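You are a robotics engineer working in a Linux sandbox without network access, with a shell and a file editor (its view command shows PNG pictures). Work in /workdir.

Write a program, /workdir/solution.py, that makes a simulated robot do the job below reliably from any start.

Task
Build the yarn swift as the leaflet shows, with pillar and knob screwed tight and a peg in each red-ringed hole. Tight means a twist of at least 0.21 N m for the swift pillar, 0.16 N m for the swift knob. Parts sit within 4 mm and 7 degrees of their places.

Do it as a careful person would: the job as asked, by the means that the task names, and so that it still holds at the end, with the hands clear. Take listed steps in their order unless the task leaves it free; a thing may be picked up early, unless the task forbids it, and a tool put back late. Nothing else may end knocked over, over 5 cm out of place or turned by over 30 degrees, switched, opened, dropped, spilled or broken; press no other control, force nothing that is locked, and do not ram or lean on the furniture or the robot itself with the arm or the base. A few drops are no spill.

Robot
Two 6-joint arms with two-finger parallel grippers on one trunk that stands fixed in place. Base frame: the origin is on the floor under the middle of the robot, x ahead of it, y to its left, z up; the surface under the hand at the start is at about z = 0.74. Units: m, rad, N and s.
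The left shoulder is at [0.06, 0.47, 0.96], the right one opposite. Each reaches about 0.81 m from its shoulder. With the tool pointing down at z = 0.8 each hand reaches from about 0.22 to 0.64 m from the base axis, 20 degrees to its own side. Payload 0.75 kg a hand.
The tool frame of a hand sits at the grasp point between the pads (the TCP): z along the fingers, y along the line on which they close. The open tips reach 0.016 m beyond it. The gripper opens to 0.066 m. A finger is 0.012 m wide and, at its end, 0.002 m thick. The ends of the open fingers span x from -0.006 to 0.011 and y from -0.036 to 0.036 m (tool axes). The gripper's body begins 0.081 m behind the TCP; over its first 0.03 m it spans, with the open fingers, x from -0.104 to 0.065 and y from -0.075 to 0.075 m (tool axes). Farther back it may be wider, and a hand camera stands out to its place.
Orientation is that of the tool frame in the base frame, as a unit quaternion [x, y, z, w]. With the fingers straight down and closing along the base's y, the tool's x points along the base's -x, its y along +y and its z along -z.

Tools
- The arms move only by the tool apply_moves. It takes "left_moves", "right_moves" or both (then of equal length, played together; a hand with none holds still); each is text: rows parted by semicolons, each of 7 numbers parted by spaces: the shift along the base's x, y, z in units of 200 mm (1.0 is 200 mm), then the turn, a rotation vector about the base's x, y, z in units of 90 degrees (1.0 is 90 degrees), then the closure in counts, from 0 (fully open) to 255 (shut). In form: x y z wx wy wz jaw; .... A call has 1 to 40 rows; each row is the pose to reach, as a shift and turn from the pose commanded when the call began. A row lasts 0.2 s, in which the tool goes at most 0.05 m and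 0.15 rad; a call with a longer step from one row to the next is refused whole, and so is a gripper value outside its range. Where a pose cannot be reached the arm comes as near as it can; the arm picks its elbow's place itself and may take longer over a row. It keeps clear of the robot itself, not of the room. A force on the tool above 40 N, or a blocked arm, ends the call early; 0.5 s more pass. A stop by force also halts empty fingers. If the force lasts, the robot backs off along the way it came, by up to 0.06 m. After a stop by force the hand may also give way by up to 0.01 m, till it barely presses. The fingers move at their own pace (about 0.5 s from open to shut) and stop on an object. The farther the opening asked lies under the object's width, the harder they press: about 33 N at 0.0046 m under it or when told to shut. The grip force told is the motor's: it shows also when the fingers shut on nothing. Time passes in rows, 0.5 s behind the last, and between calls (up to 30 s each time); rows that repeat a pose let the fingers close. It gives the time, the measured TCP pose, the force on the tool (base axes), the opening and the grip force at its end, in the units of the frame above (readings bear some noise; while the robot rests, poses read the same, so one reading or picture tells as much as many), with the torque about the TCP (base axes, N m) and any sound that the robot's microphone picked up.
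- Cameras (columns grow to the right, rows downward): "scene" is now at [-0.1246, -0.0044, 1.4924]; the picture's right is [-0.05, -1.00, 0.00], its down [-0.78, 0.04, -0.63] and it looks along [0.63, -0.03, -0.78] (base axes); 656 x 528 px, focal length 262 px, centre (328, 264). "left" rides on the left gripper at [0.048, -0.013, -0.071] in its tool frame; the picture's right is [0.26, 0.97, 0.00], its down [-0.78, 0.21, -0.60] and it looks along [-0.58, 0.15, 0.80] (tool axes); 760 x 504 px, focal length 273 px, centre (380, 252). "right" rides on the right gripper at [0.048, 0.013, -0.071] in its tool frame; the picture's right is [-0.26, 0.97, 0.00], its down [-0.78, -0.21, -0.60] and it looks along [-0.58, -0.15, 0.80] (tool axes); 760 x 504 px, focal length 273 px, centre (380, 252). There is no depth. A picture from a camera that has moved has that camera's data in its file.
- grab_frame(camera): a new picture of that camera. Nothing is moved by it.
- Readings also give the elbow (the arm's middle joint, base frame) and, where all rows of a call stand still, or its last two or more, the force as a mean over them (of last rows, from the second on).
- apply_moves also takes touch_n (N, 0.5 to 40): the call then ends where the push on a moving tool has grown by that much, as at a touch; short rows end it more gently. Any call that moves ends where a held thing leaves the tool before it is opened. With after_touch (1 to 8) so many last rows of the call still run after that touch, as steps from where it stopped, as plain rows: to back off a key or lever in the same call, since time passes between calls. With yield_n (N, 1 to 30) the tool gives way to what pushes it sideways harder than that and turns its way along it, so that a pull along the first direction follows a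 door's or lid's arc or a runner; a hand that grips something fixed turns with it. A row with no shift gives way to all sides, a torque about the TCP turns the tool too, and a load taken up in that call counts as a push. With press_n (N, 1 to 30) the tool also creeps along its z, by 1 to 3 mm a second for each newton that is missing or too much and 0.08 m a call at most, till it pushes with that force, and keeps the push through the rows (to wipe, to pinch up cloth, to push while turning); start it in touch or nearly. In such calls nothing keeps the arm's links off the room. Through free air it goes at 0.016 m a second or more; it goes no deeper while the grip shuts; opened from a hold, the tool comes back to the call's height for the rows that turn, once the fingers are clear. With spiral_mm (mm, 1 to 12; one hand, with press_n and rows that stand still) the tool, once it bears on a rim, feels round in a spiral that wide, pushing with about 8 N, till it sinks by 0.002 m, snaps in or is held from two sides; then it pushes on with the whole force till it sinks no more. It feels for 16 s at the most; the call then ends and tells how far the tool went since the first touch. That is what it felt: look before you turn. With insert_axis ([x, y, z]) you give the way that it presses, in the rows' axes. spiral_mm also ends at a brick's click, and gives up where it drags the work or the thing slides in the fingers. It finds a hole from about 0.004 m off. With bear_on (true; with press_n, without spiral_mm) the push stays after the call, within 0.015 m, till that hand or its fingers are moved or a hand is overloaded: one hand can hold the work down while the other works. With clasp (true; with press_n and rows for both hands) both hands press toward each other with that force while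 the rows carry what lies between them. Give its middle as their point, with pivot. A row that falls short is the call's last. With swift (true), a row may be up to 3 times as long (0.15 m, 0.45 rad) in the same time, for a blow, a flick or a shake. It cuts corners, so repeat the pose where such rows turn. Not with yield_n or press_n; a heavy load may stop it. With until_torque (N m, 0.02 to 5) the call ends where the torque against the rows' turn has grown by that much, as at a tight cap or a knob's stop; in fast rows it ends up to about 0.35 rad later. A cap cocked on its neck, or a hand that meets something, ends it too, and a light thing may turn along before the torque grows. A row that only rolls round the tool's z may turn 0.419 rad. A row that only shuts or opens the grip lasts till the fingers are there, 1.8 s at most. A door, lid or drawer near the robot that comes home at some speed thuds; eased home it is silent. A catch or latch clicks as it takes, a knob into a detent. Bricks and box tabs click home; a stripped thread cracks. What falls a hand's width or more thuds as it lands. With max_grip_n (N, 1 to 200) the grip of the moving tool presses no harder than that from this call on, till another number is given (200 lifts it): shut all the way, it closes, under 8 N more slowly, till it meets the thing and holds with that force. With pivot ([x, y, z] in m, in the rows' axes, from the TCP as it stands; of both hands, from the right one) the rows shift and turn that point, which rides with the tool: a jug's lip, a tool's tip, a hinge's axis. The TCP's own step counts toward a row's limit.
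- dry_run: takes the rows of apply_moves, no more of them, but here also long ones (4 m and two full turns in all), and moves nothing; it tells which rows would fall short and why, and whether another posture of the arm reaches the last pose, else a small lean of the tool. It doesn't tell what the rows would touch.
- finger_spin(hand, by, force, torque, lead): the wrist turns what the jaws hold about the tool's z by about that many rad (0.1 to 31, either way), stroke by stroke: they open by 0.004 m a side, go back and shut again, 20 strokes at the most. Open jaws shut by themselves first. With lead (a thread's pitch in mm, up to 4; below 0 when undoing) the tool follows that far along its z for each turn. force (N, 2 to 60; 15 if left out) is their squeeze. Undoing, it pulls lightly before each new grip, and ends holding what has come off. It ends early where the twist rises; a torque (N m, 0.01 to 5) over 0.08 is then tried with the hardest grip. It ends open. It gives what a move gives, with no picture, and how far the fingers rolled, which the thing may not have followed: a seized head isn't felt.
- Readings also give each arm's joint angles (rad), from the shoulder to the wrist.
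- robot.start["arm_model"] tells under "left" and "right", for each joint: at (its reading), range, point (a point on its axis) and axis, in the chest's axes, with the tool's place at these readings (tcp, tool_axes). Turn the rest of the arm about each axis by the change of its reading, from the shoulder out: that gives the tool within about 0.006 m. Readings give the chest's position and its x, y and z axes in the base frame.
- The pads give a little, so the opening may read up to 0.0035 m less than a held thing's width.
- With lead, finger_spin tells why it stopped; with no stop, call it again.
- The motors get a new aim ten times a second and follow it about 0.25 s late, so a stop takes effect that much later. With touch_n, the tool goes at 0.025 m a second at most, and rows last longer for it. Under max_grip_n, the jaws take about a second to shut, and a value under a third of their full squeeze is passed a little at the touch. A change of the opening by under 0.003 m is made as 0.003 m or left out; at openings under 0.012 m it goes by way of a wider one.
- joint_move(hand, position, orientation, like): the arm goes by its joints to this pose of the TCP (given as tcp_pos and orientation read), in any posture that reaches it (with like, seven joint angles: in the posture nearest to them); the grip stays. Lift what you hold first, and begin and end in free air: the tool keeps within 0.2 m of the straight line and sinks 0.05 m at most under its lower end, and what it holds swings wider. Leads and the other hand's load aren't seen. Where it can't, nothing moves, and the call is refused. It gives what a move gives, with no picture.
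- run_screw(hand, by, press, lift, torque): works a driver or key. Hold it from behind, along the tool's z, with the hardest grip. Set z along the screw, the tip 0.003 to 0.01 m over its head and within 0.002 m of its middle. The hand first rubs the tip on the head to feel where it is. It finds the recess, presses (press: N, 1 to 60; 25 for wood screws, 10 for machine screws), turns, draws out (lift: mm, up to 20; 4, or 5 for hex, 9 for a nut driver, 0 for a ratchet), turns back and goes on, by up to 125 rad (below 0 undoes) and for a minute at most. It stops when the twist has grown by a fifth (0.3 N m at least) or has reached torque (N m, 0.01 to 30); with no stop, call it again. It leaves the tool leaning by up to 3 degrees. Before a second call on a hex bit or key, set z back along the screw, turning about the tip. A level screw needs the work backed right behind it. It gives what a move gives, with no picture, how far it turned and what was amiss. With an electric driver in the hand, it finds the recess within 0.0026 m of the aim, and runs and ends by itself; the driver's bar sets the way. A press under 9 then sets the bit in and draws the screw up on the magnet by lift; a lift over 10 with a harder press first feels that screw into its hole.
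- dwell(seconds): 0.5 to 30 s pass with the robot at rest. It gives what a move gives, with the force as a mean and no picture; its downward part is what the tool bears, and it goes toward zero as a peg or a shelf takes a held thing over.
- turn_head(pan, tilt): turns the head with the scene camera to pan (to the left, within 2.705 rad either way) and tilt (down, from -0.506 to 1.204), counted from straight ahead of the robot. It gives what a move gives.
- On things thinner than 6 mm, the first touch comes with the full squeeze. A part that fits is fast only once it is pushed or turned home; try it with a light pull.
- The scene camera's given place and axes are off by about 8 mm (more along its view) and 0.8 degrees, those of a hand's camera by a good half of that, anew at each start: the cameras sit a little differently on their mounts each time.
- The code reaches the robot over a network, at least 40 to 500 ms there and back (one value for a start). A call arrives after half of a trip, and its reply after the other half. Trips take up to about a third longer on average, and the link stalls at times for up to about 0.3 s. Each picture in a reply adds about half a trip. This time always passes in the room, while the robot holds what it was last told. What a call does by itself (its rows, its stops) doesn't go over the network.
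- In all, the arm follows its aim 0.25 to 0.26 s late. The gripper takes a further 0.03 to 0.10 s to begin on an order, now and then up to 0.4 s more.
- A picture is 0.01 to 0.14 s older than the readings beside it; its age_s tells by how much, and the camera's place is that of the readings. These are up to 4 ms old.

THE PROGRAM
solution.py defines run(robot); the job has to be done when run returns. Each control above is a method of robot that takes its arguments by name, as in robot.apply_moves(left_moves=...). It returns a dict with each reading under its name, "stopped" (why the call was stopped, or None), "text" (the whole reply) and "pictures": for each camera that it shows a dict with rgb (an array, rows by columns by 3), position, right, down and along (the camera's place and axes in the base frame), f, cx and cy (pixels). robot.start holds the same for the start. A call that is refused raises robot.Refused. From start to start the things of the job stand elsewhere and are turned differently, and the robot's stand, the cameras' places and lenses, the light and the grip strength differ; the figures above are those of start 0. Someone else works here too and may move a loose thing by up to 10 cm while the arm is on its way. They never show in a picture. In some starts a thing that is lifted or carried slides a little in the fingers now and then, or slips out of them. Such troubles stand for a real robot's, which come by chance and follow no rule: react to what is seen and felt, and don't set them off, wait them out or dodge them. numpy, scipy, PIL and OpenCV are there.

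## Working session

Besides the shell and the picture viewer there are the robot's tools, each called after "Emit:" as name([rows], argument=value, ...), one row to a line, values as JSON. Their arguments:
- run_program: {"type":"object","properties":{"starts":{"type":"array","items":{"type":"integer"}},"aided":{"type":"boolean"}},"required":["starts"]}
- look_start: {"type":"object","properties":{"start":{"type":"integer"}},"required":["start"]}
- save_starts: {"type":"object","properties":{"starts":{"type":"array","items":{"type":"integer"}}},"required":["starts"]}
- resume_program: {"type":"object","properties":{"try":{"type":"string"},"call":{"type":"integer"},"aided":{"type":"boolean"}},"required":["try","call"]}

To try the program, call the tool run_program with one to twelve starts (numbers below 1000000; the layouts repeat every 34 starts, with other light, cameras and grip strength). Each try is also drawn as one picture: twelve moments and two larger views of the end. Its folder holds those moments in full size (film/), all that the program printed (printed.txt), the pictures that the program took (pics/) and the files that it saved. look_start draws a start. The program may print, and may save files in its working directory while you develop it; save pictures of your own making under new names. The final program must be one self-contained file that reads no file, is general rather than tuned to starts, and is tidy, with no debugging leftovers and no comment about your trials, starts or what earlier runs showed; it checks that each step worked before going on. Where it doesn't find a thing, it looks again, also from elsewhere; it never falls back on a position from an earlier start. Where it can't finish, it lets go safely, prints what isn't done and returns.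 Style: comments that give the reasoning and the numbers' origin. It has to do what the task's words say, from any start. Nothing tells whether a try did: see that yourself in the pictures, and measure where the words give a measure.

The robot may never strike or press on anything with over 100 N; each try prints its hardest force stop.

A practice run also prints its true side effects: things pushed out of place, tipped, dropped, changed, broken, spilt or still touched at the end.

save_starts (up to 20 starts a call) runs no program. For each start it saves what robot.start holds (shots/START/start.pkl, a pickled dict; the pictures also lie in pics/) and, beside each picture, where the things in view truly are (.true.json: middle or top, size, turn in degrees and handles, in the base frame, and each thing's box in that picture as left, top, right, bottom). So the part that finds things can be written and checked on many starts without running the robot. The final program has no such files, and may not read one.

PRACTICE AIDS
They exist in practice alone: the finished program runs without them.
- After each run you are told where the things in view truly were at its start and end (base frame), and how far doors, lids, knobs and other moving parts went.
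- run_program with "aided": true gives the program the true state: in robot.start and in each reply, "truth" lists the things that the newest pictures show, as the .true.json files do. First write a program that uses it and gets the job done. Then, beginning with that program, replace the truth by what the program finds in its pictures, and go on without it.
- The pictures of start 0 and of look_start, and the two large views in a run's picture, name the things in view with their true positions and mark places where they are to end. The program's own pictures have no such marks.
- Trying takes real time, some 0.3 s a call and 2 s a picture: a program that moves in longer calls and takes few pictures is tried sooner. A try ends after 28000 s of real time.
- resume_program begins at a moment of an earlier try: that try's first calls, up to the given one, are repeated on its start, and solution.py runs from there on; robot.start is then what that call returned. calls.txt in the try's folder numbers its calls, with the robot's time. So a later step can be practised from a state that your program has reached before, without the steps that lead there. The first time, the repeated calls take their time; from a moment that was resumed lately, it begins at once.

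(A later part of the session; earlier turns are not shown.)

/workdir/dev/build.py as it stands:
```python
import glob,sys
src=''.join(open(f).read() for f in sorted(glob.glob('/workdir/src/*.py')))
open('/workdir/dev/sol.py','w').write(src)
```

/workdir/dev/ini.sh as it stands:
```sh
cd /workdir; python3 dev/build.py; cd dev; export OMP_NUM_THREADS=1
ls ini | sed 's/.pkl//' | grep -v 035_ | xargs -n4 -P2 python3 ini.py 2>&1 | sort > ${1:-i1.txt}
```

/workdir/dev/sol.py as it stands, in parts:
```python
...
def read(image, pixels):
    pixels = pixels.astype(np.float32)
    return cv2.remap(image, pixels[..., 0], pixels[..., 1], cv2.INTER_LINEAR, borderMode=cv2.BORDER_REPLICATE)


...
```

```bash
cd /workdir; cp -r src src_bak4; awk 'length>125 {print FILENAME":"FNR": "length}' src/*.py | wc -l;  awk 'length>130 {print FILENAME":"FNR": "length": "$0}' src/*.py; python3 -m pyflakes dev/sol.py 2>&1 | head; python3 - <<'E'
import ast,re,collections
s=open('/workdir/dev/sol.py').read()
t=ast.parse(s)
names=collections.Counter(re.findall(r'[A-Za-z_]\w*',re.sub(r'#.*','',s)))
for n in ast.walk(t):
    if isinstance(n,(ast.FunctionDef,ast.ClassDef)) and names[n.name]<2: print('unused def',n.name)
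    if isinstance(n,ast.Name) and isinstance(n.ctx,ast.Store) and names[n.id]<2: print('unused name',n.id)
    if isinstance(n,ast.Attribute) and isinstance(n.ctx,ast.Store) and len(re.findall(r'\.'+n.attr+r'\b',s))<2: print('unused attr',n.attr)
    if isinstance(n,ast.FunctionDef):
        body=collections.Counter(x.id for x in ast.walk(n) if isinstance(x,ast.Name) and isinstance(x.ctx,ast.Load))
        for a in n.args.args:
            if a.arg!='self' and not body[a.arg]: print('unused arg',n.name,a.arg)
        for x in ast.walk(n):
            if isinstance(x,ast.Name) and isinstance(x.ctx,ast.Store) and not body[x.id] and x.id!='_': print('unused local',n.name,x.id)
E
(cd dev; export OMP_NUM_THREADS=1; python3 build.py; bash ini.sh i4.txt > /dev/null 2>&1; cat i4.txt | cut -c1-200 | tail -60)
```

```text
28
src/30_vision.py:297: 135:     samples = [(moved(T, points), paints) for shape, T in parts for points, paints in [shape.samples(random, int(900 * shape.radius))]]
src/45_parts.py:97: 131:     pillar_grips += [Grip(pose(Z * 25 * MM, X * sign * np.pi / 2) @ pose(-(TIP + 6.5 * Z) * MM), 50 * MM, 1.5) for sign in (-1, 1)]
src/50_cell.py:111: 132:         sort = sort and twin and twin.parent is self.room and not (riders or self.riders(twin) or twin.sure and camera is self.head)
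src/50_cell.py:144: 132:             return best_cover(view, self.head.pose(), [(part.shape, part.pose()) for part in parts], self.foot.pose()[:3, 3], reach)
src/60_plan.py:167: 131:     sides = [(sign * along, 0) for sign in (-1, 1)] + [(sign * across, k) for sign in (-1, 1) for k in (-0.85, -0.4, 0, 0.4, 0.85)]
src/60_plan.py:176: 134:         if (not grazes or thing.round and gaps.min() > -5 * MM) and inside(table, points[-1] + 0.15 * rolls * direction).min() > 0.01:
src/75_fit.py:80: 132:                 thing.put(seat.base, raised(seat.place, seat.thread), PLAY + spread((0, 0, max(1, (height - seat.thread) / MM)), 0))
src/80_build.py:74: 141:         costs = [extra + self.costs_at(thing, raised(spot.pose(), LEEWAY)) for spot, extra in self.sidings(thing, thing.rests, shunned)[:60]]
src/80_build.py:170: 132:             total += sum(carry_cost(first[thing], last(thing, sites[k] @ self.on_foot(seat))) for thing, seat in self.seats.items())
python3.13: No module named pyflakes
unused def run
unused attr right
034_start36   pics 9 first [-15.   6.] last [-1.  0.] zmax 2.0 rms 1.1 Hg1 Hp1 g25 g8 p15 p1 
034_start40   pics 9 first [28. -6.] last [-3. -4.] zmax 2.9 rms 1.4 Hg19 Hg1 Hp1 Hp12 g23 g3 p13 p2 
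034_start42   pics 9 first [-8.  6.] last [-2.  2.] zmax 1.5 rms 0.9 Hg1 Hg29 Hg30 Hp0 Hp18 g25 g5 p30 p1 
034_start54   pics 9 first [ 15. -12.] last [-10.   1.] zmax 3.1 rms 1.5 Hg2 Hp15 Hp1 g27 g4 p18 p1 
036_start35   pics 9 first [ 3. 10.] last [-4.  1.] zmax 3.1 rms 1.5 Hg1 Hg20 Hp15 Hp1 g22 g4 p18 p2 
036_start37   pics 11 first [4. 5.] last [ 1. -5.] zmax 2.5 rms 1.4 Hg1 Hp0 Hp16 g19 g6 p20 p1  HEADBAD:ring **BAD:ring unsure:ring
036_start39   pics 9 first [-18.  19.] last [4. 1.] zmax 4.0 rms 1.6 Hg17 Hg1 Hg2 Hp1 g23 g0 p13 p1 
036_start41   pics 9 first [-29.   0.] last [3. 2.] zmax 3.2 rms 1.6 Hg15 Hg1 Hp11 Hp1 Hp12 g36 g1 p16 p1 
036_start43   pics 9 first [-10.  -8.] last [-2. -0.] zmax 2.5 rms 1.2 Hg22 Hg1 Hp1 Hp13 g24 g4 p20 p2 
036_start44   pics 9 first [-5. 10.] last [ 3. -6.] zmax 3.4 rms 1.4 Hg2 Hp0 g17 g1 p12 p0 
036_start47   pics 12 first [ 3. 22.] last [12.  9.] zmax 2.3 rms 1.4 Hg0 Hp0 g22 g3 p13 p1  HEADBAD:knob **BAD:knob
036_start50   pics 9 first [-0. 10.] last [0. 5.] zmax 2.3 rms 1.1 Hg1 Hg26 Hp0 Hp10 g17 g3 p13 p1 
036_start56   pics 9 first [-45. -13.] last [-28.  -8.] zmax 2.9 rms 1.4 Hg17 Hg2 Hp1 g17 g2 p13 p1 
036_start59   pics 9 first [ 9. -4.] last [9. 1.] zmax 2.8 rms 1.3 Hg2 Hp11 Hp1 g27 g5 p15 p1 
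036_start70   pics 9 first [-31.  -5.] last [-1. -0.] zmax 2.9 rms 1.4 Hg1 Hp1 g23 g9 p15 p2 
036_start88   pics 9 first [-2. -1.] last [-8.  0.] zmax 2.6 rms 1.3 Hg17 Hg2 Hp21 Hp2 Hp1 g28 g3 p19 p1 
037_start104  pics 9 first [  3. -12.] last [-1. -1.] zmax 2.3 rms 1.3 Hg1 Hp1 g21 g7 p14 p1 
037_start45   pics 9 first [-10.   9.] last [ 8. -1.] zmax 2.0 rms 1.1 Hg1 Hp1 Hp14 g22 g12 p13 p1 
037_start46   pics 9 first [ 14. -12.] last [9. 7.] zmax 3.8 rms 1.6 Hg20 Hg19 Hg1 Hp1 g27 g3 p22 p1 
037_start48   pics 9 first [-1.  4.] last [ 2. 11.] zmax 4.1 rms 2.1 Hg1 Hg2 Hg18 Hp1 Hp18 g18 g3 p19 p1 
037_start49   pics 9 first [-10.  10.] last [ 3. -1.] zmax 3.1 rms 1.4 Hg21 Hg1 Hp1 g22 g3 p13 p1 
037_start51   pics 9 first [-1.  3.] last [5. 2.] zmax 1.5 rms 0.8 Hg1 Hg20 Hg2 Hp1 g20 g2 p16 p2 
037_start52   pics 17 first [-40. -19.] last [-22. -14.] zmax 2.2 rms 1.4 Hg1 Hg23 Hp0 Hp10 g18 g5 p16 p1  HEADBAD:knob **BAD:knob
037_start53   pics 9 first [-30.  19.] last [  6. -10.] zmax 2.8 rms 1.5 Hg19 Hg1 Hp1 Hp14 Hp0 g28 g2 p16 p1 
037_start61   pics 9 first [-11.   4.] last [ -2. -12.] zmax 1.8 rms 1.1 Hg1 Hg2 Hp0 Hp1 Hp13 g19 g2 p25 p2 
037_start62   pics 9 first [-1. -2.] last [ 6. -4.] zmax 2.7 rms 1.6 Hg2 Hp0 Hp16 g27 g7 p12 p1 
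037_start71   pics 9 first [-36.  21.] last [1. 1.] zmax 2.7 rms 1.4 Hg1 Hp1 Hp15 g20 g6 p18 p1  headmiss:ring
037_start93   pics 9 first [16. -0.] last [10.  1.] zmax 2.7 rms 1.2 Hg0 Hp14 Hp0 g28 g6 p15 p2 
038_start55   pics 9 first [15. 10.] last [ 1. -8.] zmax 3.2 rms 1.3 Hg23 Hg1 Hp1 Hp13 g18 g2 p21 p1 
038_start57   pics 9 first [-18.   7.] last [3. 1.] zmax 2.5 rms 1.2 Hg3 Hp20 Hp2 g19 g4 p17 p1 
038_start58   pics 9 first [-3.  9.] last [-3.  0.] zmax 2.1 rms 1.1 Hg1 Hg22 Hg0 Hp16 Hp0 g27 g2 p26 p1 
038_start60   pics 9 first [-10. -32.] last [ -9. -10.] zmax 2.6 rms 1.1 Hg0 Hg15 Hp0 Hp1 Hp12 g23 g2 p15 p2 
038_start63   pics 9 first [-0. -2.] last [ 5. -0.] zmax 3.5 rms 1.6 Hg20 Hg0 Hp0 Hp10 g23 g1 p14 p1 
038_start64   pics 9 first [-0. -1.] last [ 2. -3.] zmax 1.8 rms 1.0 Hg1 Hg24 Hp0 g22 g2 p16 p1 
038_start65   pics 9 first [-14.  13.] last [-13.   4.] zmax 2.9 rms 1.3 Hg21 Hg0 Hp0 Hp14 g22 g1 p20 p1 
038_start66   pics 9 first [-11.  19.] last [ 7. 12.] zmax 3.2 rms 1.4 Hg0 Hg20 Hg1 Hp0 Hp8 g24 g2 p20 p1 
038_start67   pics 9 first [-11. -11.] last [ 3. -4.] zmax 7.8 rms 2.4 Hg0 Hg27 Hp0 g25 g2 p16 p1 
038_start82   pics 9 first [ 6. 14.] last [1. 6.] zmax 2.7 rms 1.4 Hg19 Hg1 Hg20 Hp0 g20 g3 p24 p1 
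038_start86   pics 31 first [-27. -11.] last [-22. -13.] zmax 2.8 rms 1.2 Hg1 Hg24 Hp0 Hp13 Hp12 g21 g4 p1 p14  HEADBAD:knob **BAD:knob
038_start96   pics 9 first [-18.  -9.] last [ 5. -3.] zmax 2.4 rms 1.3 Hg3 Hp0 g31 g9 p16 p2 
039_start100  pics 11 first [35.  5.] last [ 7. 12.] zmax 3.4 rms 1.2 Hg2 Hg18 Hp0 Hp10 g23 g3 p1 p23 
039_start120  pics 19 first [-24.  -7.] last [-22. -13.] zmax 2.2 rms 1.0 Hg1 Hg22 Hp0 Hp11 g21 g4 p1 p19  HEADBAD:knob **BAD:knob
039_start68   pics 9 first [ -8. -10.] last [ 1. -2.] zmax 1.9 rms 0.9 Hg1 Hg21 Hp12 Hp0 g21 g1 p21 p2 
039_start69   pics 9 first [ 3. 20.] last [-5.  0.] zmax 2.6 rms 1.2 Hg0 Hg23 Hp0 Hp20 g24 g7 p15 p1 
039_start72   pics 9 first [4. 8.] last [ 4. -1.] zmax 1.5 rms 0.9 Hg1 Hg18 Hg2 Hp0 Hp13 g21 g2 p15 p2  headmiss:ring
039_start73   pics 13 first [-20.  -2.] last [5. 4.] zmax 2.7 rms 1.2 Hg16 Hg15 Hg2 Hp0 g24 g2 p18 p2 
039_start74   pics 9 first [-26.   1.] last [-7. -9.] zmax 4.1 rms 2.0 Hg15 Hg1 Hp0 Hp13 Hp1 g24 g2 p14 p1 
039_start75   pics 9 first [-11.  -4.] last [1. 2.] zmax 3.5 rms 1.6 Hg16 Hg0 Hp14 Hp0 g38 g4 p13 p1 
039_start76   pics 9 first [-8.  3.] last [-3.  2.] zmax 1.3 rms 0.9 Hg1 Hg27 Hp0 Hp15 g23 g5 p27 p1 
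039_start77   pics 9 first [-36.  -3.] last [-2. -1.] zmax 2.9 rms 1.3 Hg25 Hg2 Hp1 Hp12 g25 g4 p16 p1 
039_start89   pics 9 first [-1. -7.] last [ 1. -8.] zmax 2.9 rms 1.3 Hg20 Hg2 Hp0 Hp14 g21 g3 p20 p1 
039_start91   pics 9 first [-8. 15.] last [ 3. -0.] zmax 4.4 rms 1.7 Hg1 Hp14 Hp0 g17 g4 p0 p17 
```

```bash
cd /workdir; awk 'length>120 {print substr(FILENAME,5,2)":"FNR": "$0}' src/*.py
```

```text
10:109:     upper, fore = (Rotation.from_euler("ZY", np.c_[side * q[:, 0], pitch]) for pitch in (q[:, 1] + CRANK, q[:, 1] + q[:, 2]))
10:127:     return np.array([np.c_[side * yaw, lean - CRANK, bend + CRANK, side * np.arctan2(flip * R[:, 1, 2], flip * R[:, 0, 2]),
20:97:         points = [random.dirichlet(np.full(len(self.corners[k]), 2 / len(self.corners[k]))) @ self.corners[k] for k in chosen]
20:133:     return [rectangle(x0, x1, *sorted(sign * (y + width / MM / 2) for y in (y0, y1)), z) for x0, x1, y0, y1, z in sections]
20:167: PEG = Shape(BROWN).lathe([(3.8, 0), (4.8, 1.2), (4.8, 15.8), (8, 15.8), (8, 61), (6.4, 76.5), (9, 89.6), (9, 94.8), (4.2, 99)])
30:38:                        ramp(blue, -0.12, -0.25) * ramp(red, 0.35, 0.25) * ramp(red + blue, -0.42, -0.3) * ramp(light, 0.3, 0.45),
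30:228:     """The table's near, right and left edge, from the largest grey patch at its height and the 15 mm rim around that."""
30:244:     """The pixels that show one of the other shapes, a border of the table and the floor around it, or the picture's edge."""
30:269:         flat = (around[:, None, 0] + 1j * around[:, None, 1]) * np.exp(1j * trials[:, 2]) + trials[:, 0] + 1j * trials[:, 1]
30:270:         pixels = view.project(moved(back, np.stack(np.broadcast_arrays(flat.real, flat.imag, TABLE + around[:, None, 2]), -1)))
30:285:                 trials = np.vstack([best, np.repeat(best, 40, 0) + random.normal(size=(400, 3)) * width * [cell, cell, 0.1]])
30:293:     """The shift along the table, and turn about a point, after which the parts (shapes, poses) cover most of their paints.
30:297:     samples = [(moved(T, points), paints) for shape, T in parts for points, paints in [shape.samples(random, int(900 * shape.radius))]]
30:313:     Apart from the even fading of its gloss, the brightness along its top then varies by 9 % or more, else by under 4 %."""
30:316:     if not view.shows(points).all() or any(other.hides(moved(inv(place), points.reshape(-1, 3)), inv(place)[:3, 3], 2 * MM).any()
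30:425:         self.belief.measure(np.r_[own, np.cross(point, own)][None] @ rows, [value - direction @ moved(T, point)], [sigma])
40:95:             self.note(self.robot.joint_move(hand=self.name, position=T[:3, 3].tolist(), like=np.insert(q, 2, 0).tolist(),
40:169:         self.follow(self.angles_for([pose(start[:3, 3] + s * step[:3], s * step[3:]) @ back for s in shares]), **options)
45:43:             # A bar that lies across the way, just out of reach, can be taken aslant. It rolls square as the fingers shut.
45:95:         for lean, cost in ((25, 0.2), (42, 0.3), (55, 0.3), (-42, 0.5), (90, 0), (-90, 0), (-65, 0.3), (-115, 0.4), (-132, 0.7))]
45:97:     pillar_grips += [Grip(pose(Z * 25 * MM, X * sign * np.pi / 2) @ pose(-(TIP + 6.5 * Z) * MM), 50 * MM, 1.5) for sign in (-1, 1)]
50:20:         self.stack = [self.foot, self.cross, self.pillar, self.ring, self.lower, self.upper, self.knob]  # from the bottom up
50:53:                 + [(fingers_shape(arm.width), back @ arm.pose(), 0.7 * MM) for arm in self.arms if arm.camera is camera])
50:56:         """Matches a thing where it is believed to be, or else at a guess, to which all that rides on it is moved along."""
50:111:         sort = sort and twin and twin.parent is self.room and not (riders or self.riders(twin) or twin.sure and camera is self.head)
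50:120:             for T in seek(view, camera.pose(), thing.shape, thing.rests, self.in_sight(camera, thing, *riders), self.table):
50:144:             return best_cover(view, self.head.pose(), [(part.shape, part.pose()) for part in parts], self.foot.pose()[:3, 3], reach)
60:140:         costs = np.array([extra + hold_costs(arms, thing, spot.pose() @ thing.spins, obstacles).ravel() for spot, extra in spots])
60:163:     """The push that best brings a thing into the open and within reach: arm, first joint angles, way, and where it ends up."""
60:167:     sides = [(sign * along, 0) for sign in (-1, 1)] + [(sign * across, k) for sign in (-1, 1) for k in (-0.85, -0.4, 0, 0.4, 0.85)]
60:176:         if (not grazes or thing.round and gaps.min() > -5 * MM) and inside(table, points[-1] + 0.15 * rolls * direction).min() > 0.01:
60:184:         for arm, yaw, lean, gap in itertools.product(arms, np.arange(12) * 30 * DEG, np.array([0, 25, 45]) * DEG, (0.015, 0.03)):
75:43:         """Lowers the held part to a height, but pushes on what stops it with only 4 N or so. Gives the height reached."""
75:64:         """Lowers the held part into its place, or onto its thread, and lets go of it only when it is seen to be down."""
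75:80:                 thing.put(seat.base, raised(seat.place, seat.thread), PLAY + spread((0, 0, max(1, (height - seat.thread) / MM)), 0))
75:109:         """One stroke, in short steps where the seat may be near. Gives the twist if it rose; a free thread takes 0.04 N m."""
80:12:                       self.ring: seat(self.pillar, 0, 50, 0, 39.5), self.lower: seat(self.pillar, 0, 59, ARMS_ANGLE / DEG, 30.5),
80:24:         places = zip(self.random.uniform(0.27, 0.66, 2000), self.random.normal(0, 0.25, 2000), self.random.uniform(0, 7, 2000))
80:27:         free = (gaps_to(self.obstacles(thing), points, thing.balls[:, 3]) > 0.03) & (inside(self.table, points).min(1) > 0.04)
80:42:             arm, hold, spot = plan_carry(self.arms, thing, last, self.obstacles(thing), self.spots(thing, thing.rests)[:120])
80:56:         return [(spot, extra + 2 * norm(spot.pose()[:3, 3] - thing.middle())) for spot, extra in self.spots(thing, rests)[:400]
80:57:                 if all(norm((moved(spot.pose(), thing.balls[:, :3]) - point)[:, :2], axis=1).min() > 0.16 + 0.03 * thing.round
80:61:         """Gets rid of the held thing. If it has slid too far in the fingers to be set down squarely, it is lowered as it is."""
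80:74:         costs = [extra + self.costs_at(thing, raised(spot.pose(), LEEWAY)) for spot, extra in self.sidings(thing, thing.rests, shunned)[:60]]
80:92:             handles += [(bar, grip((110, 0, 7), TIP, lean, 30)) for bar in (self.lower, self.upper) for lean in (0, -25, 25)
80:101:             arm.follow(arm.angles_for([self.swing(share * turn) @ arm.pose() for share in np.linspace(0.1, 1, 10)]), learn=False)
80:108:         """Frees the way to a thing with the least effort: clears away loose parts beside it, or turns the arms aside."""
80:120:         groups = [group for count in range(5) for group in itertools.combinations(sorted(loose, key=efforts.get), count)]
80:140:         """For each site of the swift, whether a loose part lies where the feet go. The knob has to stay clear of the arms too."""
80:163:         first = {thing: hold_costs(self.arms, thing, thing.pose() @ thing.approaches, []) for thing in self.things if thing.grips}
80:170:             total += sum(carry_cost(first[thing], last(thing, sites[k] @ self.on_foot(seat))) for thing, seat in self.seats.items())
80:199:         """Either hand may set the part on its thread, however it holds it. The hand that can stand upright there screws."""
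```

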